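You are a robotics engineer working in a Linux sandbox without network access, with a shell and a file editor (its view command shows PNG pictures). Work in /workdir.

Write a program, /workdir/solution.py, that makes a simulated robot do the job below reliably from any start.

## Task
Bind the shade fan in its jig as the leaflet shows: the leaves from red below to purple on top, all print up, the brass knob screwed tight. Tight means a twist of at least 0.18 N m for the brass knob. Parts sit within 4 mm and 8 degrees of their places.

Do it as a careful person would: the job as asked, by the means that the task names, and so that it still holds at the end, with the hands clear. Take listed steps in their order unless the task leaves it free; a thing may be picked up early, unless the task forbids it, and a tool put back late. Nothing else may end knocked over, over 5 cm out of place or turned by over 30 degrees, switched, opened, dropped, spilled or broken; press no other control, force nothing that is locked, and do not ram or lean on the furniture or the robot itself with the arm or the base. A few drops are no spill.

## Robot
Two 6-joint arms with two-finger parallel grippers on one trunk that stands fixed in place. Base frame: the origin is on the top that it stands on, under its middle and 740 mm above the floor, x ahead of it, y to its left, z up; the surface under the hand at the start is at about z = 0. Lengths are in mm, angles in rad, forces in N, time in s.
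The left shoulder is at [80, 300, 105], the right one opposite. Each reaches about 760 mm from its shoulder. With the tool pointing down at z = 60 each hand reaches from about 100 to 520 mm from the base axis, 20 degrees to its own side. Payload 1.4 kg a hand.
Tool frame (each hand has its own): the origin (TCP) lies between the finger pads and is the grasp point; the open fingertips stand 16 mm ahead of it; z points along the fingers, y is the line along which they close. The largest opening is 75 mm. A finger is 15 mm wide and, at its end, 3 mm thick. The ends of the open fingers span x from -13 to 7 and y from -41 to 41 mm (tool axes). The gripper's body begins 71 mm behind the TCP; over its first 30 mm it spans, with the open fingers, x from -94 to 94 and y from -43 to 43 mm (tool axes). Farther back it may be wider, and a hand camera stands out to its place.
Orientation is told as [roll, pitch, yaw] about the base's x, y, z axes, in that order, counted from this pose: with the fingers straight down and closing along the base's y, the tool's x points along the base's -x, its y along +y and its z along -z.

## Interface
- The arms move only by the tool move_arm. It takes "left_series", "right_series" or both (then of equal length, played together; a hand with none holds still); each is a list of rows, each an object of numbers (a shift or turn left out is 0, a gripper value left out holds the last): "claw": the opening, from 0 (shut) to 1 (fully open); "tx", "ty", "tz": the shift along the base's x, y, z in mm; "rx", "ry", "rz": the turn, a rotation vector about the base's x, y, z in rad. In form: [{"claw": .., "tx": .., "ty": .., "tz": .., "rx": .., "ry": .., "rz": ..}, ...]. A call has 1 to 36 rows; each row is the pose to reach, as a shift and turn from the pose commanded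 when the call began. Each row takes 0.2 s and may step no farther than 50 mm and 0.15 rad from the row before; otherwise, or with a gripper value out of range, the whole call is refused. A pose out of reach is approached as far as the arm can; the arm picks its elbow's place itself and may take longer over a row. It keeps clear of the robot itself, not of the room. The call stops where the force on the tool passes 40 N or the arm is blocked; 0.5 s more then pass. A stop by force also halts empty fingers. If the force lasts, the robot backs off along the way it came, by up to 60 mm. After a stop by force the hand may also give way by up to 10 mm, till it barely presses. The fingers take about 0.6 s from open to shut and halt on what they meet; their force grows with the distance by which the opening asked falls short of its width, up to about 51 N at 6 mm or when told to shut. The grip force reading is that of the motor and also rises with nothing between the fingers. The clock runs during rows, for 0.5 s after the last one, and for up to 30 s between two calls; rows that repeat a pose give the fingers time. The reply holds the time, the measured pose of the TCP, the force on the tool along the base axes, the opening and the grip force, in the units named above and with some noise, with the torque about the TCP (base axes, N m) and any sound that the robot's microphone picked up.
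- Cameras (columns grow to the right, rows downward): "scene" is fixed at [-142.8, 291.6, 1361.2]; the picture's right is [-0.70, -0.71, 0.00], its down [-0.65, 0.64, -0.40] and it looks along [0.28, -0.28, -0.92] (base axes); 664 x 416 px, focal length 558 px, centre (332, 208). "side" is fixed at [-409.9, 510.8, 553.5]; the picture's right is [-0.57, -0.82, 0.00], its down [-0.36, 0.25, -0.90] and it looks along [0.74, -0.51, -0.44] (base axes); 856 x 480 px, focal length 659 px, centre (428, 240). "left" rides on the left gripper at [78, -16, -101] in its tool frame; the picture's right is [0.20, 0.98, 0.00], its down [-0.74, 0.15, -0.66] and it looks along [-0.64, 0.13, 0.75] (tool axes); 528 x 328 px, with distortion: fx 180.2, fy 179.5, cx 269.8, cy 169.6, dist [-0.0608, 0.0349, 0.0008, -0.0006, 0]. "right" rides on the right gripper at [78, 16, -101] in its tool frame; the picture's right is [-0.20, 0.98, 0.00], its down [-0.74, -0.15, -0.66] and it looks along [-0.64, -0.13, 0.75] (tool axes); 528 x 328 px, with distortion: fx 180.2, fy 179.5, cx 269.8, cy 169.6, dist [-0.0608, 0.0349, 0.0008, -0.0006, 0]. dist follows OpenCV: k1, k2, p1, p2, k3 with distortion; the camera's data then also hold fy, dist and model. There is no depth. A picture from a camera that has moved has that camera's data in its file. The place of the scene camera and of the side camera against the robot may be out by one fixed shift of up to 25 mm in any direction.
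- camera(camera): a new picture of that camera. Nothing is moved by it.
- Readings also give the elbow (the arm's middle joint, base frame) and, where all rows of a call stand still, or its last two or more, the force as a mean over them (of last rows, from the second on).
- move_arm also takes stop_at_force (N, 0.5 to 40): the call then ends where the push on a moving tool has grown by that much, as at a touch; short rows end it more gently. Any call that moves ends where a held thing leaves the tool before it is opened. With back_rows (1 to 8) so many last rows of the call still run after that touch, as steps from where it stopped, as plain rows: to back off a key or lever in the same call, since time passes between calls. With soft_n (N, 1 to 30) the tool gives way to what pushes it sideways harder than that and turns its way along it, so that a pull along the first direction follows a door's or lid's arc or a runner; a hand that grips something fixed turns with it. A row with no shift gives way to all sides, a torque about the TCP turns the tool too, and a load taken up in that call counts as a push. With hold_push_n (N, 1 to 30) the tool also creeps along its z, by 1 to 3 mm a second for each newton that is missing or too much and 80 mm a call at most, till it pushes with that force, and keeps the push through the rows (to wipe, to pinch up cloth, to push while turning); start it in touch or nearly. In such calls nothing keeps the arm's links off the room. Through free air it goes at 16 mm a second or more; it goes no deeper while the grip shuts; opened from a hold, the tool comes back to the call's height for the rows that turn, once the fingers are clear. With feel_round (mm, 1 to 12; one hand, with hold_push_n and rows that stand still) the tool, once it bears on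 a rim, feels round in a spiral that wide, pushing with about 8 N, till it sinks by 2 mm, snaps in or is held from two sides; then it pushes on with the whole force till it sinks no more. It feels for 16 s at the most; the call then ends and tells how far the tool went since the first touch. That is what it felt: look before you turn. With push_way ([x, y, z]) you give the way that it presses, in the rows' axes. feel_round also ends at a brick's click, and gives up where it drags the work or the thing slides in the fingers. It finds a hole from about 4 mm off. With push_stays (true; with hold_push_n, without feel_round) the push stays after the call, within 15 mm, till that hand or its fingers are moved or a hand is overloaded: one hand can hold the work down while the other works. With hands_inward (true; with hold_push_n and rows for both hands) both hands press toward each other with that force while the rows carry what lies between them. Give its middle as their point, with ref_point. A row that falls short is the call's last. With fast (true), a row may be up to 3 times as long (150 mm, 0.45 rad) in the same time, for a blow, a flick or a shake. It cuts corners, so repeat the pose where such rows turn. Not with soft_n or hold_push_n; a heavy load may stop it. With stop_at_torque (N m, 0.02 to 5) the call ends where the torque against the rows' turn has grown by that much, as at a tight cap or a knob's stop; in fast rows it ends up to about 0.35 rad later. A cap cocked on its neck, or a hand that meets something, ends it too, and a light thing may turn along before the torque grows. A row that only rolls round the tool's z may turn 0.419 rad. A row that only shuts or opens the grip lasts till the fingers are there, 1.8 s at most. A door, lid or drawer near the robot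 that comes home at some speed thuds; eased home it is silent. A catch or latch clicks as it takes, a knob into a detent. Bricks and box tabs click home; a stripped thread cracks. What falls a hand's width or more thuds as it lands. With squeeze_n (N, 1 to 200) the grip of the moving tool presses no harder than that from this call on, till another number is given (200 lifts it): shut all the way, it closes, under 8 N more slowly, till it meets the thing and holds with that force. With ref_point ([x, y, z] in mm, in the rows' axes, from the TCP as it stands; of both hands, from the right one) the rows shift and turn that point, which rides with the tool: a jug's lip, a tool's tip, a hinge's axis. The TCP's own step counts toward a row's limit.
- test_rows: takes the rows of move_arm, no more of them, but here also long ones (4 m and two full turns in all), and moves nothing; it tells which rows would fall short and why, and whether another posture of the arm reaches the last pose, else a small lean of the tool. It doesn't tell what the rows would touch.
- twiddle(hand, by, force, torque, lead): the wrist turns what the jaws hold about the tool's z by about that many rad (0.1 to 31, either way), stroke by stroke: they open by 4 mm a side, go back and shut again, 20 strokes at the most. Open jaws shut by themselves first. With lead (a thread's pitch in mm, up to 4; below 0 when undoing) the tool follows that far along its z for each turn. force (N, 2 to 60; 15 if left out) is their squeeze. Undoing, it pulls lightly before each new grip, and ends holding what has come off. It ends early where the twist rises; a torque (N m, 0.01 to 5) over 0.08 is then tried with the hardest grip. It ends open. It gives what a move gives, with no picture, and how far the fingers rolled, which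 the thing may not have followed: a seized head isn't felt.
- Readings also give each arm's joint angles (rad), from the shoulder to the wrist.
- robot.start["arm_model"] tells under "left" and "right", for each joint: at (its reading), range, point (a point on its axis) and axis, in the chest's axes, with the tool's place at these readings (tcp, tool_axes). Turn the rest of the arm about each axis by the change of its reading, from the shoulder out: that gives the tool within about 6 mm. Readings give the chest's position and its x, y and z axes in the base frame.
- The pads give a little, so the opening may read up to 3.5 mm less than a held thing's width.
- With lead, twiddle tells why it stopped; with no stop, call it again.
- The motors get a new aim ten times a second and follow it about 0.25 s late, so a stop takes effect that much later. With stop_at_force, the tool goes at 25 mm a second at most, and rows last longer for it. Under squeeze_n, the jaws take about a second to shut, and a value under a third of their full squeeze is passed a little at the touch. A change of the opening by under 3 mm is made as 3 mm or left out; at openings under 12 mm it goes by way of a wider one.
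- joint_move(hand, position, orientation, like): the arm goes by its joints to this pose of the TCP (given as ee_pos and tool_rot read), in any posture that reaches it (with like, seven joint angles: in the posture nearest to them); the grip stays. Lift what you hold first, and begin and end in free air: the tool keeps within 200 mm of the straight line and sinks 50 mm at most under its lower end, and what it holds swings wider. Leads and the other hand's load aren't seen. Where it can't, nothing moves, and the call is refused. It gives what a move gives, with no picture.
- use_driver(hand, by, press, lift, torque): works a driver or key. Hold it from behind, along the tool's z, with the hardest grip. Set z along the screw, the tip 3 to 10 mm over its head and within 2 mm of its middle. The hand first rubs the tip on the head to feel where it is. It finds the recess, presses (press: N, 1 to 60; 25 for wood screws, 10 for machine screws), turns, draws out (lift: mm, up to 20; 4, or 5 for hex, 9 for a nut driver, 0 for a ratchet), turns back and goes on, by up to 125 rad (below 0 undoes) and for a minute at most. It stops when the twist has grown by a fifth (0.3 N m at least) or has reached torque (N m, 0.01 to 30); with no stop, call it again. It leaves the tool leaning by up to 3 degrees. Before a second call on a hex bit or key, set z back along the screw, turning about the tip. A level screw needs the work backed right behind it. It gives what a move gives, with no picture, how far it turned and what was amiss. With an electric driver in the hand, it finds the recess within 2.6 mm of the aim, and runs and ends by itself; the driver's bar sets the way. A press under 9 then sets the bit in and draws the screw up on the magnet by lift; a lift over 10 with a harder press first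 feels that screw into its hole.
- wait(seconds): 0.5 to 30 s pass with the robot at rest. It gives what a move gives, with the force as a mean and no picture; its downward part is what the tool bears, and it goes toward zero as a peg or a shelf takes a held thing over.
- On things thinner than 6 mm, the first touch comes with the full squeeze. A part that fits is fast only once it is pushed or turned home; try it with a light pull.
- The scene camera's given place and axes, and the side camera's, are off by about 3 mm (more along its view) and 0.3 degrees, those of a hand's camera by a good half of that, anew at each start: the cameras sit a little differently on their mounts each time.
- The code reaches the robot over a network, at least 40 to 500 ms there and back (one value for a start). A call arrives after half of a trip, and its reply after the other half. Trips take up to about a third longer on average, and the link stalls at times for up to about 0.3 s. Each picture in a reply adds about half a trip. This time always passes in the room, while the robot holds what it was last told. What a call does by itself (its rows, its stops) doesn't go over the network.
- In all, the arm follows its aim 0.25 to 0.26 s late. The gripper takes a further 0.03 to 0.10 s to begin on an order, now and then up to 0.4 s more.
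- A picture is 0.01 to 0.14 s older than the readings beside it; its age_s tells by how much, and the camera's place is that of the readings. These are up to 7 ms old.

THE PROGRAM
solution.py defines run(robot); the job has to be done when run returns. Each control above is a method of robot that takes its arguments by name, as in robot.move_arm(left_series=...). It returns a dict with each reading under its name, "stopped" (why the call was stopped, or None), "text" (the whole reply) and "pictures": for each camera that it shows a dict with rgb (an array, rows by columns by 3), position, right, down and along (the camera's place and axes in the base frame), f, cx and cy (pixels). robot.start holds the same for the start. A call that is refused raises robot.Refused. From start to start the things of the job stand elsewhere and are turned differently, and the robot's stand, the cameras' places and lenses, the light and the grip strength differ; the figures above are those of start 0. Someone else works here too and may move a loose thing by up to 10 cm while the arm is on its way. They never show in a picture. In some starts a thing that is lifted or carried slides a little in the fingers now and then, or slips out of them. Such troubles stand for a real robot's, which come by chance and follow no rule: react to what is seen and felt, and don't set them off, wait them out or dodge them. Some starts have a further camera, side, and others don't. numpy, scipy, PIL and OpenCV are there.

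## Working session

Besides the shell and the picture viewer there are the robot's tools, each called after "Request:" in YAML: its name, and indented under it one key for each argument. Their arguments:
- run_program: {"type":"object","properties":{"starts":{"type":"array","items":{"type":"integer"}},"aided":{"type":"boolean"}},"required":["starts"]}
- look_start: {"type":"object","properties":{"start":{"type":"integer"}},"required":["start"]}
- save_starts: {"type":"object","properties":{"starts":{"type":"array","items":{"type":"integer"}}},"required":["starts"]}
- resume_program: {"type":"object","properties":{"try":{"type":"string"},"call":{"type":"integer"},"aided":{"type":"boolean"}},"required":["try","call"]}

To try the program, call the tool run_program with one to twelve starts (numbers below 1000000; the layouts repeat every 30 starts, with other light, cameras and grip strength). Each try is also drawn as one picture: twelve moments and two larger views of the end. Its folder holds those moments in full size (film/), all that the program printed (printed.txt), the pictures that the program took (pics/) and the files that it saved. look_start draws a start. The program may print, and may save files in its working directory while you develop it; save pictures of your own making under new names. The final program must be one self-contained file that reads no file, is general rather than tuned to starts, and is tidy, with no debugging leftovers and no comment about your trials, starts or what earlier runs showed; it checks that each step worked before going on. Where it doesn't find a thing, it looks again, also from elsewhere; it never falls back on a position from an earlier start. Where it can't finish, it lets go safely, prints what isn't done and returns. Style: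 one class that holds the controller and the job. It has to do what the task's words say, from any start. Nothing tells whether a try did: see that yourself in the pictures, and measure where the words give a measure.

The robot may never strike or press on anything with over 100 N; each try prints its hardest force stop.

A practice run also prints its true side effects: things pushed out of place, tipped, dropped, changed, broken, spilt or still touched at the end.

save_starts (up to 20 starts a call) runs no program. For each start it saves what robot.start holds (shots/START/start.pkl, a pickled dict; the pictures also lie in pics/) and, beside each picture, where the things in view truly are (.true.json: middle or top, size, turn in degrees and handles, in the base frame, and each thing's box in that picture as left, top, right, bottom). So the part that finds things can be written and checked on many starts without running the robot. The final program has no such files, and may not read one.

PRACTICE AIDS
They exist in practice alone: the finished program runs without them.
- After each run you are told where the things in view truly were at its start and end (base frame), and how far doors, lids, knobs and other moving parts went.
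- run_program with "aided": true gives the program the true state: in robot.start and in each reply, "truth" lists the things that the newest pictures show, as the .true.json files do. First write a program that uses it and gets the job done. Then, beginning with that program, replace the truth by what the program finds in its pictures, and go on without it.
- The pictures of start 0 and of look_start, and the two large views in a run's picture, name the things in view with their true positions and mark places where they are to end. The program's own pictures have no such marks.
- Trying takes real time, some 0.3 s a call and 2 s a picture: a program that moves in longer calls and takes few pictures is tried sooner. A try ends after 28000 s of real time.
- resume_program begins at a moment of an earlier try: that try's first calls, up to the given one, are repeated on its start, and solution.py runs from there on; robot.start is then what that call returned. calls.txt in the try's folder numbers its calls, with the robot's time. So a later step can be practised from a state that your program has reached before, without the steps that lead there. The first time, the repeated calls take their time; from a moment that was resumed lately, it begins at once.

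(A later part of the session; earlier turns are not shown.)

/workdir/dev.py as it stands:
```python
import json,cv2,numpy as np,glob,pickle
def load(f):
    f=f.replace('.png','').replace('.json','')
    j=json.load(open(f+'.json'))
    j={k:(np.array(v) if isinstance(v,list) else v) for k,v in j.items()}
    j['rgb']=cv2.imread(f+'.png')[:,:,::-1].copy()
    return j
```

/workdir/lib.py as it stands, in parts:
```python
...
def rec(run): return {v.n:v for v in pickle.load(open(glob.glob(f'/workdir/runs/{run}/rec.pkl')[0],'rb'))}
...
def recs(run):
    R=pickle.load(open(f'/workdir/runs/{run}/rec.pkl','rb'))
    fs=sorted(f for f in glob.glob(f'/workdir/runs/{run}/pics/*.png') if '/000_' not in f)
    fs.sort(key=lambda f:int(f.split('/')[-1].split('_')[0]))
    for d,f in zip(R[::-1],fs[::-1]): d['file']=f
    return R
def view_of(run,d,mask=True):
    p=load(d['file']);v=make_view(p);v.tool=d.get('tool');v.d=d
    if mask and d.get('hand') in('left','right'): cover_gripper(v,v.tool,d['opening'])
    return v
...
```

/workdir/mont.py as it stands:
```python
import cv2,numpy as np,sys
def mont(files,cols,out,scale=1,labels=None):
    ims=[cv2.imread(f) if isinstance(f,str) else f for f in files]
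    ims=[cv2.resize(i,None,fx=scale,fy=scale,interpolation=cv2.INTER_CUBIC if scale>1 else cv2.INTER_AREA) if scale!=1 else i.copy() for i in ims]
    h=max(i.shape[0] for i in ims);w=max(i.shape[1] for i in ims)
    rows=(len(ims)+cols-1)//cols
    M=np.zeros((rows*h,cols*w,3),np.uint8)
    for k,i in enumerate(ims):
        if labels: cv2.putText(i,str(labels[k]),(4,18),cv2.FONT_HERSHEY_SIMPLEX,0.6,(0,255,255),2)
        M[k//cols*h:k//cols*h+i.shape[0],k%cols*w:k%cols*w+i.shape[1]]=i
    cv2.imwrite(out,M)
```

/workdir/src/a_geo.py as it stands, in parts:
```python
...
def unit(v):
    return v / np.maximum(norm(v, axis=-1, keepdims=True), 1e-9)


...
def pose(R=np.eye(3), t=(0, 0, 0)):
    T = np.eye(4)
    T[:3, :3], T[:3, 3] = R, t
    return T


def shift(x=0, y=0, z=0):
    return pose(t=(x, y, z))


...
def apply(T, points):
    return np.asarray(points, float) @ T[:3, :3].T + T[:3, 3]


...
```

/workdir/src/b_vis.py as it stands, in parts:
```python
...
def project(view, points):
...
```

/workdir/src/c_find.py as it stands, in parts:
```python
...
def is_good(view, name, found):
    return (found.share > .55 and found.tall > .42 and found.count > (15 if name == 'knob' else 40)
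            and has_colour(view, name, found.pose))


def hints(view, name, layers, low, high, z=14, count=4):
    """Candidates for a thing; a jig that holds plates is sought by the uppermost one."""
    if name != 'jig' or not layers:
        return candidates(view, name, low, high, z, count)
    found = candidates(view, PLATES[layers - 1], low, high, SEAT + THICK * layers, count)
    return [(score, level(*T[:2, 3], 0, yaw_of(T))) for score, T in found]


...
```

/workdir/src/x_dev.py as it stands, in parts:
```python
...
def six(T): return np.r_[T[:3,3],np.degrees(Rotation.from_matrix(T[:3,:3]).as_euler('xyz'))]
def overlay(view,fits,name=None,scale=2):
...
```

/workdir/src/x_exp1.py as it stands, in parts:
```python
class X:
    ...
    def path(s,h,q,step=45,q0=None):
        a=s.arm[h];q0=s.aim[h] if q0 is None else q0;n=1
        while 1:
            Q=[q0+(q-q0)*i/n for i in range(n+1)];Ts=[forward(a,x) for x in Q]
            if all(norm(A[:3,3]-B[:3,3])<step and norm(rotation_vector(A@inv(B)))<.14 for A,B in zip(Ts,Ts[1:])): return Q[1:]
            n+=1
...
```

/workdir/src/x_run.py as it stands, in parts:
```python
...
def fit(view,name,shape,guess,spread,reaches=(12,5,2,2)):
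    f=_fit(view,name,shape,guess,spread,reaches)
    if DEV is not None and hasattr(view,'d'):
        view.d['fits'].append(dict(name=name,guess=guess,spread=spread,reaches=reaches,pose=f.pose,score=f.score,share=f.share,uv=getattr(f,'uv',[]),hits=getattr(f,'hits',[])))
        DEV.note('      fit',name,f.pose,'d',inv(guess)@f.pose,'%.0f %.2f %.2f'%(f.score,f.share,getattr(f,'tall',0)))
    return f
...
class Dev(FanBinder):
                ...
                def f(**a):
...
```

```bash
cd /workdir && cat > t31.py <<'E'
from lib import *
import re,sys
for run in sorted(sum([[os.path.basename(p) for p in glob.glob(f'runs/{a}*')] for a in sys.argv[1:]],[])):
    try: D={d['n']:d for d in pickle.load(open(f'runs/{run}/rec.pkl','rb'))}
    except Exception: continue
    ref=None;k=0
    for l in open(f'runs/{run}/log.txt'):
        if 'BEGIN' in l: ref=None;k=0
        if 'watch knob' in l:
            n=int(l.split()[0]);d=D[n];w=l
            J=[f for f in d['fits'] if f['name']=='jig'][-1];K=max([f for f in d['fits'] if f['name']=='knob'],key=lambda f:f['share'])
        if 'TOUCH' in l and 'w' in dir() and l.split()[0]==w.split()[0]:
            k+=1
            m=re.search(r'TOUCH \[(.*?)\] \[(.*?)\] (\S+)',l)
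            held=inv(K['pose']@inv(d['held']))@d['tool']
            c=apply(inv(held),(0,0,6))
            if ref is None: ref=dict(c=c,cam=apply(inv(J['pose'])@d['tool'],c)[2],vis=float(m[2].split()[2]),j=float(m[3]),jj=apply(d['tool'],c)[2])
            t=d['truth'].get('knob',{})
            if k<9: print(run,n,k,'cam %.1f vis %.1f joint %.1f jj %.1f'%(apply(inv(J['pose'])@d['tool'],ref['c'])[2]-ref['cam'],float(m[2].split()[2])-ref['vis'],float(m[3])-ref['j'],apply(d['tool'],ref['c'])[2]-ref['jj']),'c',c,'sh %.2f %.2f'%(K['share'],J['share']),t.get('centre'),t.get('tilt'))
        if 'THREADED knob' in l: print('    threaded')
E
python3 t31.py 021 020 019 018 016 2>&1 | cut -c1-170
```

```text
    threaded
    threaded
    threaded
    threaded
    threaded
018_start15 627 1 cam 0.0 vis 0.0 joint 0.0 jj 0.0 c [ 4.8  0.2 10.7] sh 0.78 0.73 [170.0, 388.0, 73.0] 4
018_start15 633 2 cam 0.7 vis 0.7 joint 0.1 jj 0.1 c [ 4.9  0.3 10.7] sh 0.78 0.72 [170.0, 381.0, 73.0] 4
018_start15 643 3 cam -1.2 vis -0.9 joint -2.5 jj -2.7 c [ 5.1  0.2 10.5] sh 0.72 0.76 [168.0, 382.0, 70.0] 1
    threaded
018_start3 406 1 cam 0.0 vis 0.0 joint 0.0 jj 0.0 c [-2.4 -1.3 11.3] sh 0.84 0.71 [281.0, -205.0, 73.0] 1
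018_start3 418 2 cam 0.6 vis 0.4 joint -0.2 jj -0.2 c [-2.5 -1.4 11.6] sh 0.88 0.73 [288.0, -202.0, 73.0] 1
018_start3 426 3 cam 0.4 vis 0.4 joint -0.3 jj -0.1 c [-2.4 -1.4 11.4] sh 0.87 0.74 [287.0, -203.0, 73.0] 1
018_start3 432 4 cam -2.7 vis -2.7 joint -3.3 jj -3.1 c [-2.4 -1.4 11.4] sh 0.82 0.72 [288.0, -204.0, 70.0] 0
    threaded
018_start3 603 1 cam 0.0 vis 0.0 joint 0.0 jj 0.0 c [-1.3 -1.6 11.7] sh 0.88 0.58 [282.0, -207.0, 76.0] 1
018_start3 627 2 cam 0.1 vis -0.1 joint -0.3 jj -0.2 c [-1.3 -1.6 11.8] sh 0.87 0.57 [285.0, -208.0, 76.0] 2
018_start3 639 3 cam -0.4 vis -0.2 joint 0.7 jj 0.7 c [-1.1 -1.5 11.4] sh 0.91 0.61 [289.0, -205.0, 76.0] 1
018_start3 651 4 cam -0.5 vis -0.4 joint 0.7 jj 0.9 c [-1.2 -1.6 11.6] sh 0.94 0.62 [288.0, -205.0, 76.0] 1
018_start3 667 5 cam -0.3 vis -0.1 joint 0.7 jj 0.6 c [-1.1 -1.5 11.4] sh 0.90 0.61 [287.0, -204.0, 76.0] 2
018_start3 677 6 cam -0.7 vis -0.4 joint 0.8 jj 0.8 c [-1.1 -1.6 11.4] sh 0.89 0.62 [287.0, -206.0, 76.0] 1
018_start3 687 7 cam -0.9 vis -0.8 joint 0.7 jj 0.5 c [-1.2 -1.5 11.5] sh 0.92 0.63 [290.0, -203.0, 76.0] 2
018_start3 695 8 cam -1.1 vis -1.1 joint 0.5 jj 0.4 c [-1.3 -1.6 11.6] sh 0.93 0.62 [288.0, -203.0, 76.0] 2
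018_start3 963 1 cam 0.0 vis 0.0 joint 0.0 jj 0.0 c [-2.4 -1.6 10.8] sh 0.84 0.74 [283.0, -207.0, 76.0] 1
018_start3 987 2 cam -0.2 vis -0.5 joint -0.2 jj -0.3 c [-2.7 -1.8 11.1] sh 0.81 0.72 [291.0, -202.0, 76.0] 1
018_start3 1003 3 cam -0.0 vis -0.1 joint -0.3 jj -0.4 c [-2.4 -1.6 10.9] sh 0.73 0.72 [289.0, -203.0, 77.0] 1
018_start3 1027 4 cam -1.1 vis -0.2 joint -0.9 jj -1.3 c [-1.8 -1.2 10.1] sh 0.97 0.62 [292.0, -210.0, 77.0] 3
018_start3 1047 5 cam -1.4 vis -0.9 joint -0.5 jj -0.8 c [-2.  -1.3 10.3] sh 0.93 0.65 [287.0, -204.0, 77.0] 2
018_start3 1071 6 cam -4.5 vis -2.7 joint -0.5 jj -2.4 c [-0.2 -1.1  9.9] sh 0.94 0.68 [286.0, -203.0, 72.0] 10
018_start3 1095 7 cam -3.6 vis -2.7 joint -0.5 jj -1.0 c [-0.9 -1.2 10.6] sh 0.93 0.69 [288.0, -197.0, 73.0] 9
018_start3 1119 8 cam -3.8 vis -3.3 joint -0.2 jj -0.4 c [-1.2 -1.2 10.9] sh 0.92 0.68 [289.0, -197.0, 73.0] 9
018_start3 1456 1 cam 0.0 vis 0.0 joint 0.0 jj 0.0 c [-0.4 -1.3 12.9] sh 0.83 0.51 [302.0, -200.0, 76.0] 2
018_start3 1646 1 cam 0.0 vis 0.0 joint 0.0 jj 0.0 c [-1.6 -1.3 12.4] sh 0.84 0.63 [305.0, -199.0, 71.0] 22
018_start3 1660 2 cam 0.1 vis -0.8 joint -0.2 jj 0.8 c [-2.3 -1.5 13. ] sh 0.91 0.62 [310.0, -199.0, 71.0] 20
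018_start3 1668 3 cam -0.0 vis -1.4 joint -0.7 jj 0.6 c [-2.6 -1.7 13.3] sh 0.88 0.55 [309.0, -200.0, 70.0] 19
018_start3 1676 4 cam 0.2 vis -2.1 joint -1.3 jj 1.0 c [-3.2 -1.8 14.1] sh 0.86 0.57 [307.0, -198.0, 71.0] 20
018_start3 1686 5 cam 0.7 vis -1.6 joint -1.1 jj 1.4 c [-3.2 -1.9 14. ] sh 0.88 0.56 [307.0, -199.0, 71.0] 19
018_start3 1694 6 cam 0.6 vis -1.9 joint -1.6 jj 1.1 c [-3.4 -1.9 14.2] sh 0.88 0.55 [309.0, -199.0, 70.0] 19
018_start3 1702 7 cam 1.1 vis -1.5 joint -1.3 jj 1.6 c [-3.5 -2.  14.2] sh 0.89 0.55 [310.0, -197.0, 71.0] 18
018_start3 1710 8 cam 1.1 vis -1.6 joint -1.3 jj 1.5 c [-3.6 -2.1 14.3] sh 0.87 0.54 [309.0, -198.0, 71.0] 18
018_start3 1794 1 cam 0.0 vis 0.0 joint 0.0 jj 0.0 c [-4.8 -1.6 16. ] sh 0.75 0.53 [302.0, -201.0, 77.0] 1
018_start3 1804 2 cam 1.2 vis 1.5 joint -0.2 jj -0.9 c [-4.2 -1.7 15.4] sh 0.81 0.54 [309.0, -195.0, 76.0] 1
018_start3 1820 3 cam 2.1 vis 2.8 joint -0.0 jj -0.8 c [-3.4 -1.8 14.4] sh 0.75 0.54 [307.0, -195.0, 76.0] 0
018_start3 1907 1 cam 0.0 vis 0.0 joint 0.0 jj 0.0 c [ 1.4 -1.5 11.7] sh 0.83 0.74 [304.0, -199.0, 75.0] 2
018_start3 1923 2 cam -0.3 vis -0.4 joint 0.3 jj 0.1 c [ 1.3 -1.4 11.8] sh 0.83 0.76 [309.0, -197.0, 76.0] 2
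018_start3 1943 3 cam 0.8 vis 0.8 joint 1.0 jj 0.9 c [ 1.4 -1.5 11.7] sh 0.82 0.76 [310.0, -198.0, 76.0] 1
018_start3 1949 4 cam 0.5 vis 0.4 joint 0.5 jj 0.5 c [ 1.4 -1.4 11.7] sh 0.82 0.77 [309.0, -199.0, 76.0] 1
018_start3 1959 5 cam 0.2 vis 0.0 joint 0.4 jj 0.6 c [ 1.3 -1.4 11.8] sh 0.82 0.76 [309.0, -199.0, 76.0] 2
018_start3 1967 6 cam 0.1 vis 0.1 joint 0.6 jj 0.4 c [ 1.4 -1.4 11.7] sh 0.82 0.74 [308.0, -199.0, 76.0] 1
018_start3 1983 7 cam 0.0 vis 0.2 joint 0.9 jj 0.5 c [ 1.6 -1.4 11.5] sh 0.80 0.78 [308.0, -198.0, 76.0] 1
018_start3 1997 8 cam 0.5 vis 0.8 joint 0.8 jj 0.5 c [ 1.6 -1.5 11.4] sh 0.80 0.70 [309.0, -202.0, 76.0] 1
018_start3 2199 1 cam 0.0 vis 0.0 joint 0.0 jj 0.0 c [ 0.7 -1.6 12.8] sh 0.96 0.60 [304.0, -200.0, 77.0] 1
018_start3 2221 2 cam -0.5 vis -0.5 joint -0.2 jj -0.4 c [ 0.7 -1.6 12.9] sh 0.95 0.56 [312.0, -199.0, 76.0] 1
018_start3 2235 3 cam 0.4 vis 0.4 joint -0.2 jj -0.4 c [ 0.7 -1.6 12.9] sh 0.96 0.58 [312.0, -199.0, 77.0] 1
018_start3 2257 4 cam -0.1 vis -0.1 joint -0.5 jj -0.3 c [ 0.6 -1.6 12.9] sh 0.95 0.57 [310.0, -201.0, 76.0] 1
018_start3 2275 5 cam -0.0 vis 0.0 joint -0.5 jj -0.4 c [ 0.7 -1.6 12.8] sh 0.95 0.59 [310.0, -201.0, 76.0] 1
018_start3 2297 6 cam -0.2 vis 0.1 joint -0.7 jj -0.9 c [ 0.7 -1.6 12.6] sh 0.95 0.58 [310.0, -200.0, 76.0] 1
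018_start3 2321 7 cam -0.2 vis 0.3 joint -0.7 jj -1.1 c [ 0.8 -1.6 12.4] sh 0.94 0.56 [311.0, -200.0, 77.0] 1
018_start3 2343 8 cam -0.4 vis 0.2 joint -0.6 jj -1.1 c [ 0.8 -1.6 12.3] sh 0.95 0.56 [310.0, -199.0, 77.0] 1
018_start3 2544 1 cam 0.0 vis 0.0 joint 0.0 jj 0.0 c [-2.4 -1.8 12.7] sh 0.91 0.61 [303.0, -200.0, 76.0] 1
018_start3 2568 2 cam 0.3 vis 0.4 joint -0.3 jj -0.5 c [-2.4 -1.8 12.6] sh 0.92 0.61 [311.0, -198.0, 76.0] 1
018_start3 2574 3 cam 0.7 vis 0.8 joint -0.4 jj -0.2 c [-2.5 -1.7 12.7] sh 0.91 0.62 [309.0, -198.0, 76.0] 1
018_start3 2584 4 cam 0.4 vis 0.4 joint -0.3 jj -0.1 c [-2.5 -1.8 12.7] sh 0.88 0.62 [308.0, -199.0, 76.0] 1
018_start3 2596 5 cam 0.2 vis 0.3 joint -0.1 jj -0.2 c [-2.4 -1.7 12.6] sh 0.91 0.61 [308.0, -199.0, 76.0] 1
018_start3 2604 6 cam 0.5 vis 0.8 joint 0.0 jj 0.1 c [-2.3 -1.7 12.4] sh 0.92 0.63 [307.0, -198.0, 76.0] 1
018_start3 2610 7 cam 0.4 vis 0.4 joint -0.2 jj -0.2 c [-2.4 -1.7 12.7] sh 0.92 0.63 [309.0, -200.0, 76.0] 1
018_start3 2616 8 cam 0.6 vis 0.8 joint 0.1 jj -0.0 c [-2.4 -1.7 12.5] sh 0.91 0.63 [308.0, -197.0, 76.0] 1
018_start3 2842 1 cam 0.0 vis 0.0 joint 0.0 jj 0.0 c [-10.4  -1.3  10.6] sh 0.97 0.55 [308.0, -196.0, 76.0] 2
018_start3 2866 2 cam -0.7 vis 3.3 joint 2.5 jj -1.4 c [-8.4 -1.   7.1] sh 0.95 0.57 [310.0, -204.0, 77.0] 2
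018_start3 2958 1 cam 0.0 vis 0.0 joint 0.0 jj 0.0 c [ 0.8 -1.4 11.2] sh 0.89 0.72 [303.0, -189.0, 76.0] 1
018_start3 2982 2 cam 0.9 vis 0.8 joint 0.0 jj -0.2 c [ 0.7 -1.5 11.4] sh 0.87 0.70 [311.0, -190.0, 76.0] 2
018_start3 2996 3 cam 1.0 vis 0.5 joint -0.3 jj 0.1 c [ 0.5 -1.5 11.7] sh 0.88 0.67 [309.0, -189.0, 76.0] 2
018_start3 3010 4 cam 0.8 vis 0.2 joint -0.0 jj 0.0 c [ 0.5 -1.5 11.8] sh 0.89 0.69 [307.0, -190.0, 76.0] 2
018_start3 3016 5 cam 0.5 vis -0.1 joint -0.2 jj -0.1 c [ 0.5 -1.5 11.9] sh 0.88 0.68 [308.0, -190.0, 76.0] 2
018_start3 3026 6 cam -0.1 vis -0.7 joint 0.0 jj 0.2 c [ 0.5 -1.5 11.8] sh 0.88 0.68 [308.0, -189.0, 76.0] 2
018_start3 3032 7 cam -0.2 vis -0.8 joint -0.1 jj 0.4 c [ 0.5 -1.5 11.8] sh 0.88 0.68 [308.0, -188.0, 76.0] 2
018_start3 3040 8 cam -1.3 vis -1.9 joint 0.1 jj 0.4 c [ 0.5 -1.5 11.8] sh 0.89 0.65 [309.0, -193.0, 76.0] 2
018_start4 528 1 cam 0.0 vis 0.0 joint 0.0 jj 0.0 c [ 2.4  0.3 13.1] sh 0.82 0.89 [297.0, -63.0, 73.0] 1
018_start4 542 2 cam 0.2 vis 0.1 joint -0.2 jj 0.1 c [ 2.3  0.2 13.3] sh 0.81 0.87 [304.0, -59.0, 73.0] 0
018_start4 554 3 cam -1.5 vis -1.6 joint -1.8 jj -1.6 c [ 2.3  0.3 13.2] sh 0.83 0.86 [304.0, -57.0, 72.0] 0
    threaded
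021_start1 775 1 cam 0.0 vis 0.0 joint 0.0 jj 0.0 c [ 0.4 -1.3 11.5] sh 0.83 0.89 [297.0, -60.0, 73.0] 1
021_start1 787 2 cam -3.2 vis -2.8 joint -2.4 jj -2.9 c [ 0.8 -1.3 11. ] sh 0.83 0.73 [304.0, -55.0, 70.0] 1
    threaded
021_start10 671 1 cam 0.0 vis 0.0 joint 0.0 jj 0.0 c [ 4.   0.9 12. ] sh 0.83 0.83 [233.0, -72.0, 73.0] 1
021_start10 681 2 cam -2.5 vis -3.3 joint -3.7 jj -2.8 c [ 3.4  0.8 12.7] sh 0.89 0.85 [238.0, -69.0, 70.0] 0
    threaded
021_start12 716 1 cam 0.0 vis 0.0 joint 0.0 jj 0.0 c [5.5 0.3 9.7] sh 0.83 0.80 [295.0, -74.0, 73.0] 3
021_start12 728 2 cam -0.1 vis 0.3 joint 0.4 jj -0.2 c [5.8 0.5 9.3] sh 0.78 0.75 [301.0, -69.0, 73.0] 3
021_start12 742 3 cam -0.2 vis -0.2 joint -0.1 jj -0.3 c [5.6 0.3 9.6] sh 0.71 0.76 [300.0, -69.0, 73.0] 2
021_start12 756 4 cam -0.1 vis 0.3 joint 0.4 jj -0.1 c [5.8 0.4 9.3] sh 0.79 0.77 [301.0, -71.0, 73.0] 2
021_start12 768 5 cam 0.1 vis 0.4 joint 0.0 jj -0.5 c [5.8 0.4 9.4] sh 0.76 0.77 [301.0, -69.0, 73.0] 2
021_start12 776 6 cam -0.2 vis 0.0 joint 0.4 jj 0.1 c [5.8 0.3 9.5] sh 0.75 0.76 [303.0, -68.0, 73.0] 2
021_start12 784 7 cam -1.3 vis -1.5 joint -0.4 jj -0.2 c [5.6 0.3 9.8] sh 0.72 0.80 [303.0, -70.0, 73.0] 1
021_start12 792 8 cam -0.2 vis -0.6 joint -0.2 jj 0.2 c [ 5.4  0.4 10.1] sh 0.72 0.76 [301.0, -69.0, 73.0] 1
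    threaded
021_start13 562 1 cam 0.0 vis 0.0 joint 0.0 jj 0.0 c [ 0.4 -2.  10.1] sh 0.88 0.70 [311.0, 289.0, 74.0] 2
021_start13 570 2 cam -3.6 vis -3.6 joint -2.4 jj -3.0 c [ 0.4 -2.2 10. ] sh 0.80 0.73 [318.0, 286.0, 71.0] 2
    threaded
021_start15 660 1 cam 0.0 vis 0.0 joint 0.0 jj 0.0 c [ 1.5 -0.2 12.3] sh 0.89 0.62 [161.0, 378.0, 74.0] 4
021_start15 670 2 cam 0.1 vis -0.1 joint -3.3 jj -3.4 c [ 1.3 -0.2 12.4] sh 0.94 0.75 [168.0, 381.0, 70.0] 1
    threaded
021_start18 603 1 cam 0.0 vis 0.0 joint 0.0 jj 0.0 c [5.2 1.6 8.7] sh 0.96 0.62 [304.0, -60.0, 74.0] 3
021_start18 621 2 cam -3.8 vis -4.5 joint -3.4 jj -2.7 c [4.6 1.5 9.3] sh 0.97 0.72 [307.0, -55.0, 70.0] 2
    threaded
021_start2 973 1 cam 0.0 vis 0.0 joint 0.0 jj 0.0 c [ 3.2  1.4 12.3] sh 0.79 0.83 [300.0, -163.0, 73.0] 2
021_start2 983 2 cam -3.1 vis -3.3 joint 0.2 jj -2.6 c [ 3.2  1.2 12.5] sh 0.84 0.83 [304.0, -155.0, 70.0] 1
021_start2 995 3 cam -3.9 vis -4.1 joint -2.5 jj -2.3 c [ 3.1  1.2 12.4] sh 0.85 0.77 [303.0, -155.0, 71.0] 2
    threaded
021_start26 545 1 cam 0.0 vis 0.0 joint 0.0 jj 0.0 c [-1.2 -0.2 14.1] sh 0.95 0.84 [158.0, -77.0, 73.0] 4
021_start26 561 2 cam 0.2 vis -2.9 joint -2.3 jj 0.6 c [-3.6 -0.4 16.5] sh 0.85 0.86 [162.0, -72.0, 74.0] 10
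    threaded
021_start6 519 1 cam 0.0 vis 0.0 joint 0.0 jj 0.0 c [ 1.3  0.7 13. ] sh 0.82 0.86 [300.0, -62.0, 73.0] 1
021_start6 527 2 cam -3.0 vis -3.0 joint -0.5 jj -2.6 c [ 1.2  0.7 12.9] sh 0.89 0.88 [306.0, -57.0, 70.0] 0
021_start6 537 3 cam -1.5 vis -1.2 joint -0.9 jj -1.0 c [ 1.2  0.7 12.7] sh 0.94 0.88 [307.0, -57.0, 72.0] 1
021_start6 545 4 cam -0.2 vis -0.2 joint 1.1 jj 0.8 c [ 1.   0.8 12.9] sh 0.93 0.84 [308.0, -58.0, 73.0] 2
021_start6 555 5 cam -1.8 vis -1.3 joint -0.7 jj -0.6 c [ 1.2  1.  12.5] sh 0.95 0.84 [307.0, -57.0, 71.0] 1
021_start6 567 6 cam -0.3 vis 0.8 joint 2.1 jj 1.1 c [ 1.7  1.  11.9] sh 0.95 0.81 [307.0, -58.0, 73.0] 1
021_start6 591 7 cam -2.0 vis -0.5 joint -0.4 jj -1.6 c [ 2.   0.9 11.6] sh 0.96 0.81 [307.0, -57.0, 70.0] 1
021_start6 603 8 cam 1.0 vis 2.6 joint 2.9 jj 1.4 c [ 2.1  0.9 11.5] sh 0.98 0.84 [309.0, -56.0, 73.0] 2
```

```bash
cd /workdir && cat > t32.py <<'E'
from lib import *
import re,sys
for run in sorted(sum([[os.path.basename(p) for p in glob.glob(f'runs/{a}*')] for a in sys.argv[1:]],[])):
    try: D={d['n']:d for d in pickle.load(open(f'runs/{run}/rec.pkl','rb'))}
    except Exception: continue
    if run=='018_start3': continue
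    T=[]
    for l in open(f'runs/{run}/log.txt'):
        if 'BEGIN' in l: T=[]
        if 'watch' in l and 'TROUBLE' not in l: n=int(l.split()[0]);d=D[n]
        if 'TOUCH' in l:
            m=re.search(r'TOUCH \[(.*?)\] \[(.*?)\] (\S+)',l);T.append(np.array(m[2].split(),float))
        if 'THREADED knob' in l and T:
            J=[f for f in d['fits'] if f['name']=='jig'][-1]
            s=apply(inv(J['pose']),d['pose'][:3,3])-(-64.4,0,67);u=unit(s[:2]);w=np.array([-u[1],u[0]])
            print(run,'slope %.2f'%(norm(s[:2])/s[2]),'refz',T[0][2],'final along %.1f across %.1f z %.1f'%(T[-1][:2]@u,T[-1][:2]@w,T[-1][2]),d['truth'].get('knob',{}).get('centre'),'misses',[(round(t[:2]@u,1).item(),round(t[:2]@w,1).item()) for t in T[1:-1]])
E
python3 t32.py 021 020 019 018 016 2>&1 | cut -c1-330; grep -n "knob" runs/021_start12/log.txt | grep -v " fit " | sed -n 1,12p | cut -c1-200
```

```text
018_start15 slope 0.71 refz -2.2 final along 1.0 across -0.7 z -3.1 [168.0, 382.0, 70.0] misses [(-0.9, 0.5)]
018_start4 slope 0.69 refz -1.7 final along -0.8 across -0.1 z -3.3 [304.0, -57.0, 72.0] misses [(0.9, -0.4)]
021_start1 slope 0.76 refz -1.4 final along -0.9 across -0.2 z -4.2 [304.0, -55.0, 70.0] misses []
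021_start10 slope 0.62 refz -0.6 final along -0.1 across 0.2 z -3.9 [238.0, -69.0, 70.0] misses []
021_start12 slope 0.72 refz 3.4 final along 2.8 across 0.9 z -0.0 [304.0, -72.0, 70.0] misses [(-0.2, 0.6), (-1.3, -0.3), (1.3, -1.0), (-0.3, -0.9), (-1.3, 2.3), (-0.2, 0.9), (-1.5, -0.6), (-2.4, 0.5)]
021_start13 slope 0.70 refz -0.2 final along -0.5 across 0.7 z -3.8 [318.0, 286.0, 71.0] misses []
021_start15 slope 0.44 refz -2.0 final along 0.4 across -0.0 z -2.1 [168.0, 381.0, 70.0] misses []
021_start18 slope 0.23 refz 3.3 final along 0.5 across 0.3 z -1.2 [307.0, -55.0, 70.0] misses []
021_start2 slope 0.53 refz 0.9 final along -0.7 across 0.5 z -3.2 [303.0, -155.0, 71.0] misses [(-0.1, 1.0)]
021_start26 slope 0.28 refz -2.7 final along 0.6 across -1.8 z -5.6 [162.0, -72.0, 74.0] misses []
14:6 38 PLACES [11.6 20.7] {'red': (372, 145, -90), 'orange': (324, -371, -100), 'yellow': (172, -363, -95), 'green': (300, 137, -85), 'teal': (148, 125, -85), 'blue': (252, -371, -100), 'purple': (40
1212:661 991 BEGIN knob
1215:667 1008 LOCATED knob right [ 200.4 -105.     1.8    4.9   -3.2   -0.2] TRUE [196.0, -126.0, 7.0] 153.0 tilt 0 z [0.0, 13.0]
1216:669 1008 PLAN knob right [  0.   0.  16. 180.   0. 180.] True
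1242:706 1055 TOOK knob 26.80 [-3.1  0.1 -2.5  0.4 -2.5  0.2]
1246:710 1062   watch knob [ 1.1  0.2 19.2] [ -61.9   -0.8   86.2   -0.3   -0.6 -139.2] held [   4.8   -0.2   16.5 -179.5    1.9  179.8] [1.0, 2.0, 1.3] TRUE [300.0, -71.0, 90.0] -81.0 tilt 3 z [83.0,
1249:712 1066   watch knob [ 5.3 -3.7  3.5] [ -57.7   -4.6   70.5   -0.5   -0.2 -139.2] held [   5.2   -0.4   15.9 -179.7    1.9  179.8] [0.3, -0.7, 0.5] TRUE [296.0, -74.0, 73.0] -81.0 tilt 3 z [66.0
1252:714 1069   watch knob [ 4.6 -4.6  3.5] [ -58.4   -5.6   70.5   -0.8   -0.7 -139.1] held [   5.1   -0.3   16.  -179.9    1.6  179.8] [-0.1, 0.3, -0.7] TRUE [295.0, -73.0, 73.0] -81.0 tilt 3 z [66.
1256:716 1071   watch knob [ 5.1 -4.7  3.4] [ -57.8   -5.6   70.4   -0.3   -0.1 -139.5] held [   5.2   -0.3   15.9 -179.9    1.8  179.8] [-1.7, -1.3, 5.6] TRUE [295.0, -74.0, 73.0] -81.0 tilt 3 z [66.
1260:718 1072   watch knob [ 7.6 -5.9  4.1] [ -55.4   -6.8   71.1    1.3    0.5 -139.3] held [   5.2   -0.3   15.8 -179.7    1.8  179.8] [-2.0, -2.3, -1.3] TRUE [293.0, -75.0, 73.0] -81.0 tilt 3 z [66
1263:720 1076   watch knob [-0.1 -0.9  4. ] [ -63.1   -1.9   71.    -0.9   -0.2 -139.2] held [   5.1   -0.3   16.  -179.9    1.7  179.8] [0.0, 0.8, 0.3] TRUE [299.0, -69.0, 73.0] -81.0 tilt 3 z [66.0,
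1266:722 1079   watch knob [0.2 0.7 4. ] [ -62.8   -0.3   71.    -0.8    0.  -139.4] held [  5.4  -0.4  15.7 179.8   1.9 179.8] [-0.3, -0.6, -0.3] TRUE [301.0, -69.0, 73.0] -81.0 tilt 3 z [66.0, 81.0]
```

```bash
cd /workdir && awk '$1>=500' runs/021_start26/log.txt | grep -v -E " fit |twist|END" | cut -c1-250 | awk '$1>=555' | head -90
```

```text
555 725   watch knob [-1.8 -1.   4. ] [-65.9  -2.1  71.    1.3  -1.7 143.7] held [   0.     3.4   21.7 -174.8  -21.5 -121.3] [1.0, 0.8, 0.2] TRUE [162.0, -71.0, 82.0] -90.0 tilt 8 z [74.0, 91.0]
557 728   watch knob [-1.  -1.2  3.9] [-65.1  -2.4  70.9   0.9  -1.4 143.1] held [   0.     3.5   21.9 -174.6  -22.2 -121.4] [0.2, 0.1, -0.4] TRUE [162.0, -72.0, 82.0] -91.0 tilt 9 z [74.0, 91.0]
559 730   watch knob [-1.2 -0.7  5.1] [-65.3  -1.9  72.1  -0.2  -1.1 143.5] held [   0.     3.6   21.5 -174.7  -21.9 -121.3] [-0.2, -0.4, -0.8] TRUE [162.0, -71.0, 83.0] -90.0 tilt 10 z [74.0, 92.0]
560 732   DIP 12.61 [-0.9, -0.9, 2.6]
561 732   watch knob [-0.1 -1.9 -5.6] [-64.2  -3.   61.4   0.3   1.6 143.7] held [  -0.1    3.6   22.5 -174.5  -22.6 -121.5] [-0.9, -0.9, 2.6] TRUE [162.0, -72.0, 74.0] -90.0 tilt 10 z [64.0, 83.0]
561 732   TOUCH [-0.2 -1.4] [-0.1 -1.9 -5.6] 66.28
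561 732 THREADED knob 30
573 743 TROUBLE knob RuntimeError('the jig is not where it was') @ ['screw_knob', 'survey_stroke', 'survey_stroke', 'refind']
579 750 LOCATED jig right [ 198.  -114.2    3.3    2.7    1.1  -54.6] TRUE [200.0, -122.0, 32.0] -56.0 tilt 0 z [0.0, 64.0]
579 750 BEGIN knob
582 751 LOCATED knob right [147.3 -69.5  76.9   9.3   6.7 -64.9] TRUE [156.0, -72.0, 70.0] 109.0 tilt 34 z [56.0, 84.0]
604 779 STROKE 21 [array([0., 0., 0.]), array([-0.5,  1.3,  1.2]), array([-0.,  3.,  1.]), array([ 1.4,  5.1, -0.4]), array([ 3.8,  7.6, -3.1])]
605 779 TROUBLE knob RuntimeError('the knob is not on the post') @ ['screw_knob', 'knob_gap', 'knob_gap']
612 793 LOCATED jig right [ 197.9 -113.6    2.7    2.1    1.2  -54.3] TRUE [200.0, -122.0, 32.0] -56.0 tilt 0 z [0.0, 64.0]
612 793 BEGIN knob
615 796 LOCATED knob right [147.8 -63.9  63.1   6.3  -1.8  -0.1] TRUE [156.0, -72.0, 70.0] 109.0 tilt 34 z [56.0, 84.0]
637 824 STROKE 21 [array([0., 0., 0.]), array([-0.6,  2. ,  1.7]), array([-0.1,  4.1,  2. ]), array([1.3, 6.2, 0.9]), array([ 3.6,  8.4, -1.7])]
638 824 TROUBLE knob RuntimeError('the knob is not on the post') @ ['screw_knob', 'knob_gap', 'knob_gap']
645 839 LOCATED jig right [ 197.8 -113.8    1.7    2.4    0.7  -54.2] TRUE [200.0, -122.0, 32.0] -56.0 tilt 0 z [0.0, 64.0]
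645 839 BEGIN knob
648 842 LOCATED knob right [151.7 -58.4  35.9   1.9   0.1   0. ] TRUE [156.0, -72.0, 70.0] 109.0 tilt 34 z [56.0, 84.0]
670 870 STROKE 21 [array([0., 0., 0.]), array([-0.8,  2. ,  1.7]), array([-0.4,  3.9,  2. ]), array([1. , 5.9, 1.1]), array([ 3.5,  7.8, -1.2])]
671 870 TROUBLE knob RuntimeError('the knob is not on the post') @ ['screw_knob', 'knob_gap', 'knob_gap']
678 885 LOCATED jig right [ 197.4 -113.2    1.5    2.2    1.8  -54.2] TRUE [200.0, -122.0, 32.0] -56.0 tilt 0 z [0.0, 64.0]
678 885 BEGIN knob
681 888 LOCATED knob right [150.7 -61.3  52.2   5.6  -2.7  -0.2] TRUE [156.0, -72.0, 70.0] 109.0 tilt 34 z [56.0, 84.0]
703 916 STROKE 21 [array([0., 0., 0.]), array([-0.2,  1.5,  1.7]), array([0.5, 3.3, 2.1]), array([1.9, 5.6, 1.2]), array([ 4.1,  8.2, -0.9])]
704 916 TROUBLE knob RuntimeError('the knob is not on the post') @ ['screw_knob', 'knob_gap', 'knob_gap']
711 932 LOCATED jig right [ 197.6 -114.     2.5    2.2    1.   -54.3] TRUE [200.0, -122.0, 32.0] -56.0 tilt 0 z [0.0, 64.0]
711 932 BEGIN knob
717 936 LOCATED knob right [ 221.  -100.1  -11.8   -3.8   -1.7    0.1] TRUE [156.0, -72.0, 70.0] 109.0 tilt 34 z [56.0, 84.0]
720 939 PLAN knob right [  0.   0.  16. 180.   0. -45.] True
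731 950 TROUBLE knob RuntimeError('the jig is not where it was') @ ['survey', 'survey', 'survey_stroke', 'survey_stroke', 'refind']
737 957 LOCATED jig right [ 198.8 -114.1    2.1    2.5    0.8  -54.4] TRUE [200.0, -122.0, 32.0] -56.0 tilt 0 z [0.0, 64.0]
737 957 BEGIN knob
747 976 LOCATED knob left [ 254.1 -154.4    0.9   -1.7   -2.9    0.1] TRUE [156.0, -72.0, 70.0] 109.0 tilt 34 z [56.0, 84.0]
752 987 PLAN knob right [   4.7    1.3   15.2 -180.   -11.  -165. ] True
776 1015 STROKE 21 [array([0., 0., 0.]), array([ 0. , -1.4, -3.3]), array([ 0.1, -2.2, -4.8]), array([ 0.1, -2.4, -4.6]), array([ 0.2, -2. , -2.6])]
776 1015   post [-64.1  -1.2  67. ]
785 1030   DIP 10 [6.2, -2.1, 31.5]
786 1034 TROUBLE knob RuntimeError('the fingers missed the knob') @ ['take', 'take']
792 1041 LOCATED jig right [ 196.3 -112.7    2.8    3.     1.5  -54.2] TRUE [200.0, -122.0, 32.0] -55.0 tilt 0 z [0.0, 64.0]
792 1041 BEGIN knob
795 1043 LOCATED knob right [ 252.1 -141.5    4.6   -1.7   -4.7    0.1] TRUE [162.0, -69.0, 70.0] 112.0 tilt 0 z [64.0, 77.0]
798 1046 PLAN knob right [   0.    0.   16. -180.    0. -165.] True
821 1068 STROKE 21 [array([0., 0., 0.]), array([-0.3,  0.2, -3.6]), array([-0.1,  0.2, -5.9]), array([ 0.6, -0.1, -6.7]), array([ 2. , -0.7, -6.1])]
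821 1068   post [-64.1  -1.2  67. ]
829 1078 STOPPED move_arm stopped in row 3 (right hand): the force on the tool passed its limit at 49 N (the readings are from after the stop); the commanded pose is now the measured one
829 1078 TEXT move_arm ['stops so far: 1, the hardest at 49 N']
829 1080 TROUBLE knob RuntimeError('the arm stopped: stopped in row 3 (right hand): the force on the tool passed its limit at 49 N (the readings are from after the stop); the commanded pose is now the measured one') @ ['take', 'take', 'poise', 'move'
830 1080 TEXT move_arm ['stops so far: 1, the hardest at 49 N']
831 1080 TEXT move_arm ['stops so far: 1, the hardest at 49 N']
832 1083 TEXT move_arm ['stops so far: 1, the hardest at 49 N']
834 1084 TEXT move_arm ['stops so far: 1, the hardest at 49 N']
835 1087 LOCATED jig right [ 195.5 -113.3    3.5    2.5    1.4  -54.2] TRUE [200.0, -122.0, 32.0] -55.0 tilt 0 z [0.0, 64.0]
835 1087 BEGIN knob
836 1087 TEXT move_arm ['stops so far: 1, the hardest at 49 N']
838 1093 TEXT move_arm ['stops so far: 1, the hardest at 49 N']
839 1101 TEXT move_arm ['stops so far: 1, the hardest at 49 N']
842 1102 TEXT move_arm ['stops so far: 1, the hardest at 49 N']
843 1104 LOCATED knob left [171.7 -40.   68.3   3.3   4.5  -0. ] TRUE [165.0, -70.0, 70.0] 114.0 tilt 0 z [64.0, 77.0]
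850 1104 TEXT move_arm ['stops so far: 1, the hardest at 49 N']
852 1111 TEXT move_arm ['stops so far: 1, the hardest at 49 N']
854 1112 TEXT move_arm ['stops so far: 1, the hardest at 49 N']
856 1114 TEXT move_arm ['stops so far: 1, the hardest at 49 N']
858 1116 TEXT move_arm ['stops so far: 1, the hardest at 49 N']
860 1117 TEXT move_arm ['stops so far: 1, the hardest at 49 N']
862 1119 TEXT move_arm ['stops so far: 1, the hardest at 49 N']
863 1120 STROKE 21 [array([0., 0., 0.]), array([-0. ,  1.2,  1.6]), array([0.5, 2.9, 1.4]), array([ 1.6,  4.9, -0.6]), array([ 3.2,  7.4, -4.4])]
864 1120 KNOB 8.35 turns 0.00 TRUE [165.0, -70.0, 70.0] 114.0 tilt 0 z [64.0, 77.0] TRUE [200.0, -122.0, 32.0] -55.0 tilt 0 z [0.0, 64.0]
865 1120 TEXT move_arm ['stops so far: 1, the hardest at 49 N']
866 1124 TEXT move_arm ['stops so far: 1, the hardest at 49 N']
867 1126 TEXT move_arm ['stops so far: 1, the hardest at 49 N']
868 1130 TEXT move_arm ['stops so far: 1, the hardest at 49 N']
869 1132 TEXT move_arm ['stops so far: 1, the hardest at 49 N']
870 1136 KNOB 8.03 turns 2.70 TRUE [165.0, -70.0, 70.0] -41.0 tilt 0 z [63.0, 76.0] TRUE [200.0, -122.0, 32.0] -55.0 tilt 0 z [0.0, 64.0]
871 1136 TEXT move_arm ['stops so far: 1, the hardest at 49 N']
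872 1139 TEXT move_arm ['stops so far: 1, the hardest at 49 N']
873 1141 TEXT move_arm ['stops so far: 1, the hardest at 49 N']
874 1146 TEXT move_arm ['stops so far: 1, the hardest at 49 N']
875 1147 TEXT move_arm ['stops so far: 1, the hardest at 49 N']
876 1152 KNOB 7.76 turns 5.40 TRUE [165.0, -69.0, 69.0] 165.0 tilt 0 z [63.0, 76.0] TRUE [200.0, -122.0, 32.0] -55.0 tilt 0 z [0.0, 64.0]
877 1152 TEXT move_arm ['stops so far: 1, the hardest at 49 N']
878 1155 TEXT move_arm ['stops so far: 1, the hardest at 49 N']
879 1157 TEXT move_arm ['stops so far: 1, the hardest at 49 N']
880 1162 TEXT move_arm ['stops so far: 1, the hardest at 49 N']
881 1163 TEXT move_arm ['stops so far: 1, the hardest at 49 N']
882 1168 KNOB 7.11 turns 8.10 TRUE [165.0, -69.0, 69.0] 14.0 tilt 0 z [62.0, 75.0] TRUE [200.0, -122.0, 32.0] -56.0 tilt 0 z [0.0, 64.0]
883 1168 TEXT move_arm ['stops so far: 1, the hardest at 49 N']
884 1171 TEXT move_arm ['stops so far: 1, the hardest at 49 N']
```

```bash
cd /workdir && python3 -c "
from lib import *
run='021_start26'
D={d['n']:d for d in recs(run)};ims=[]
for n in (573,582,717,747,795,843):
    v=view_of(run,D[n])
    F=[f for f in D[n]['fits'] if f['name']=='knob' and f['share']>.5]
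    F=sorted(F,key=lambda f:-f['score'])[:1]
    print(n,[(round(f['share'],2),round(f['score']),six(f['pose'])) for f in F])
    ims.append(overlay(v,[SimpleNamespace(**f) for f in F],scale=1.2))
mont(ims,3,'v/a.png',labels=(573,582,717,747,795,843))
"
```

```text
573 []
582 [(np.float64(0.9), 40, array([147.3, -69.5,  76.9,   9.3,   6.7, -64.9]))]
717 [(np.float64(0.61), 13, array([ 221. , -100.1,  -11.8,   -3.8,   -1.7,    0.1]))]
747 [(np.float64(0.67), 21, array([ 254.1, -154.4,    0.9,   -1.7,   -2.9,    0.1]))]
795 [(np.float64(0.61), 12, array([ 225.3, -163.3,    9.1,   -1.8,   -1. ,   -0. ]))]
843 [(np.float64(0.73), 28, array([171.7, -40. ,  68.3,   3.3,   4.5,  -0. ]))]
```

View /workdir/v/a.png

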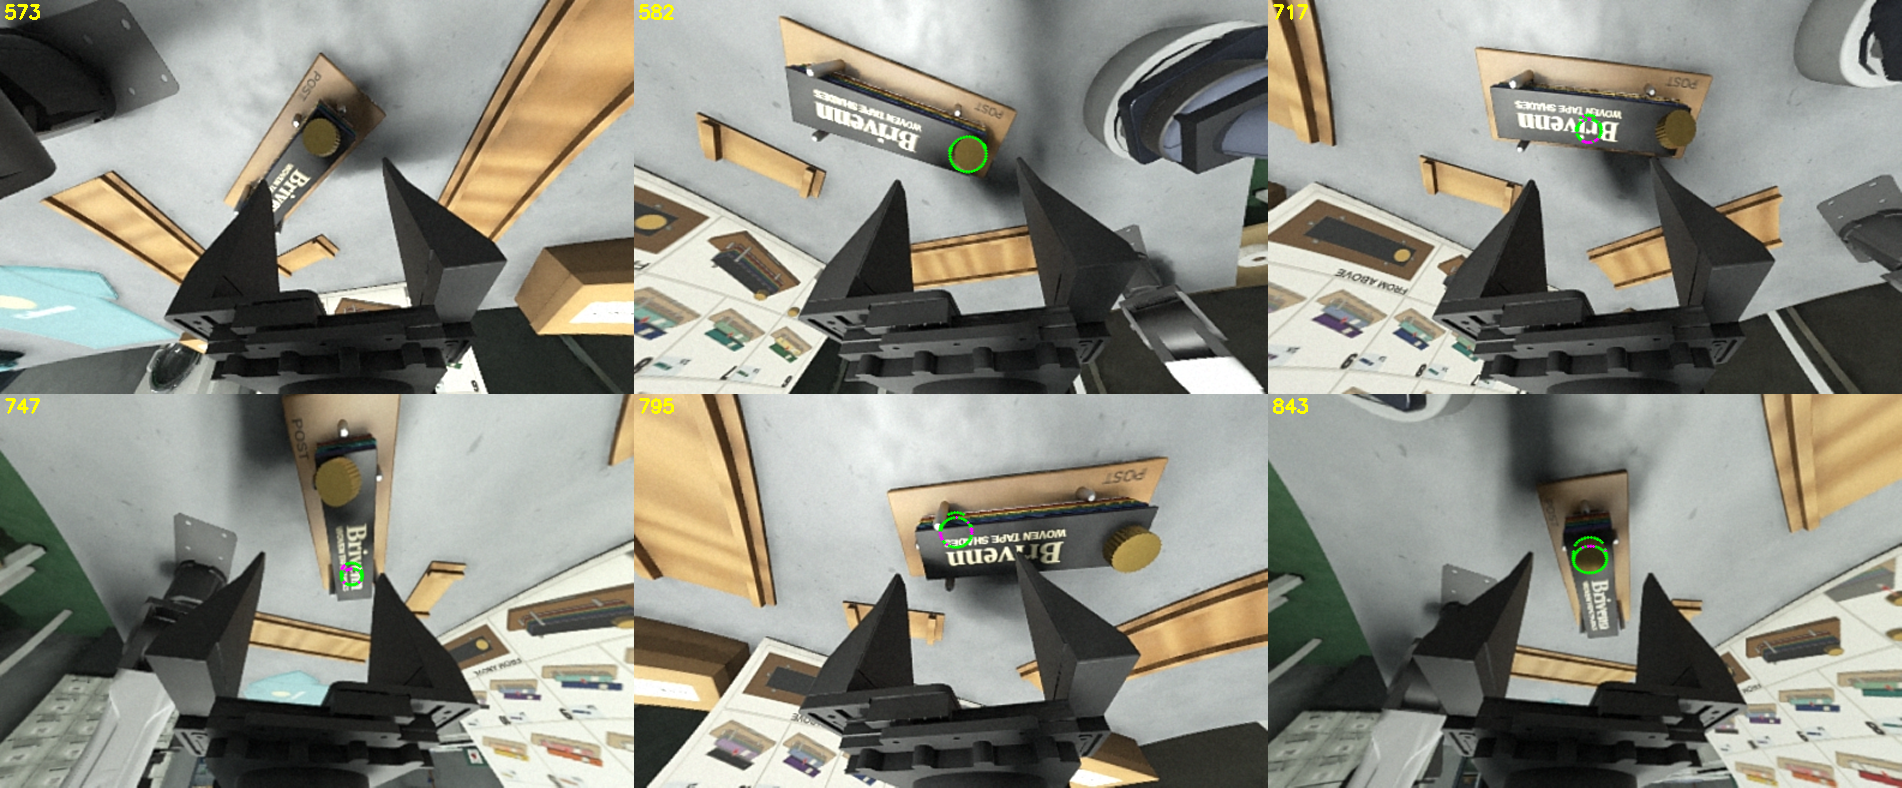

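```bash
cd /workdir && cat > t33.py <<'E'
from lib import *
import sys,time
part=int(sys.argv[1]);out=[]
runs=sorted(os.path.basename(p) for p in glob.glob('runs/021_*')+glob.glob('runs/018_start[46]')+glob.glob('runs/018_start15'))
t0=time.time()
for run in runs[part::2]:
    R=[d for d in recs(run) if d['hand']!='scene' and d['load'] is None and d['tool'][2,3]>100 and 'file' in d]
    R=[d for d in R if d['layers']==9][:14]+[d for d in R if d['layers']<9][::3][:12]
    for d in R:
        v=view_of(run,d);c=d['tool'][:2,3];seen=[]
        for z in (14,42,68):
            for score,T in hints(v,'knob',0,c-150,c+150,z,3):
                if score<=.12: continue
                for ch in (0,22,-22):
                    f=fit(v,'knob',knob_shape,T@shift(ch),(.08,.07,.08,9,9,8),(16,6,2,2))
                    f=fit(v,'knob',knob_shape,f.pose,(.08,.05,.04,4,4,4),(6,2,2))
                    if is_good(v,'knob',f) and -18<f.pose[2,3]<80:
                        uv=project(v,apply(f.pose,(0,0,13)))
                        old=[s for s in seen if norm(s['uv']-uv)<9]
                        e=dict(run=run,n=d['n'],uv=uv,pose=f.pose,share=f.share,count=f.count,score=f.score,hint=score,truth=d['truth'].get('knob'))
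                        if not old: seen.append(e)
                        elif old[0]['score']<f.score: old[0].update(e)
        out+=seen
    print(run,len(out),int(time.time()-t0),flush=True)
pickle.dump(out,open(f'knobfits{part}.pkl','wb'))
E
(OMP_NUM_THREADS=1 python3 t33.py 0 > t33_0.txt 2>&1 &) ; (OMP_NUM_THREADS=1 python3 t33.py 1 > t33_1.txt 2>&1 &) ; sleep 1; grep -v " fit " runs/021_start3/log.txt | cut -c1-260 | head -60
```

```text
7 38 LOCATED jig right [ 234.1 -185.1   -0.     0.4    1.   156.6] TRUE [229.0, -180.0, 32.0] 159.0 tilt 0 z [0.0, 64.0]
7 38 PLACES [-5.9 -5.1] {'red': (426, 35, -85), 'orange': (362, -393, -95), 'yellow': (214, -389, -90), 'green': (354, 19, -80), 'teal': (206, 3, -80), 'blue': (290, -385, -95), 'purple': (434, -401, -95), 'jig': (234, -185, 157), 'front cover': (282, 7, -75),
7 38 BEGIN back cover
10 42 LOCATED back cover right [ 441.3 -241.     7.6  -25.5   -2.2 -114.9] TRUE [448.0, -237.0, 29.0] -112.0 tilt 25 z [0.0, 59.0]
11 42 PLAN back cover right [-60.5  -1.   35.9 180.   30.  -15. ] False
19 53   DIP 7 [-2.2, 0.2, -0.2]
22 57 TOOK back cover 4.60 [ 5.1  2.6  0.7  0.3 -0.7 -1.7]
26 62 TROUBLE back cover RuntimeError('the back cover lies askew in the fingers') @ ['put_down', 'put_down', 'find_load']
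32 68 TROUBLE recover RuntimeError('the back cover lies askew in the fingers')
38 73 TROUBLE recover RuntimeError('the back cover lies askew in the fingers')
44 79 TROUBLE recover RuntimeError('the back cover lies askew in the fingers')
50 84 TROUBLE recover RuntimeError('the back cover lies askew in the fingers')
56 90 TROUBLE recover RuntimeError('the back cover lies askew in the fingers')
62 96 TROUBLE recover RuntimeError('the back cover lies askew in the fingers')
68 102 TROUBLE recover RuntimeError('the back cover lies askew in the fingers')
74 107 TROUBLE recover RuntimeError('the back cover lies askew in the fingers')
80 113 TROUBLE recover RuntimeError('the back cover lies askew in the fingers')
86 118 TROUBLE recover RuntimeError('the back cover lies askew in the fingers')
92 124 TROUBLE recover RuntimeError('the back cover lies askew in the fingers')
98 129 TROUBLE recover RuntimeError('the back cover lies askew in the fingers')
104 134 TROUBLE recover RuntimeError('the back cover lies askew in the fingers')
110 140 TROUBLE recover RuntimeError('the back cover lies askew in the fingers')
116 146 TROUBLE recover RuntimeError('the back cover lies askew in the fingers')
122 151 TROUBLE recover RuntimeError('the back cover lies askew in the fingers')
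128 156 TROUBLE recover RuntimeError('the back cover lies askew in the fingers')
134 162 TROUBLE recover RuntimeError('the back cover lies askew in the fingers')
140 168 TROUBLE recover RuntimeError('the back cover lies askew in the fingers')
146 173 TROUBLE recover RuntimeError('the back cover lies askew in the fingers')
152 179 TROUBLE recover RuntimeError('the back cover lies askew in the fingers')
158 184 TROUBLE recover RuntimeError('the back cover lies askew in the fingers')
```

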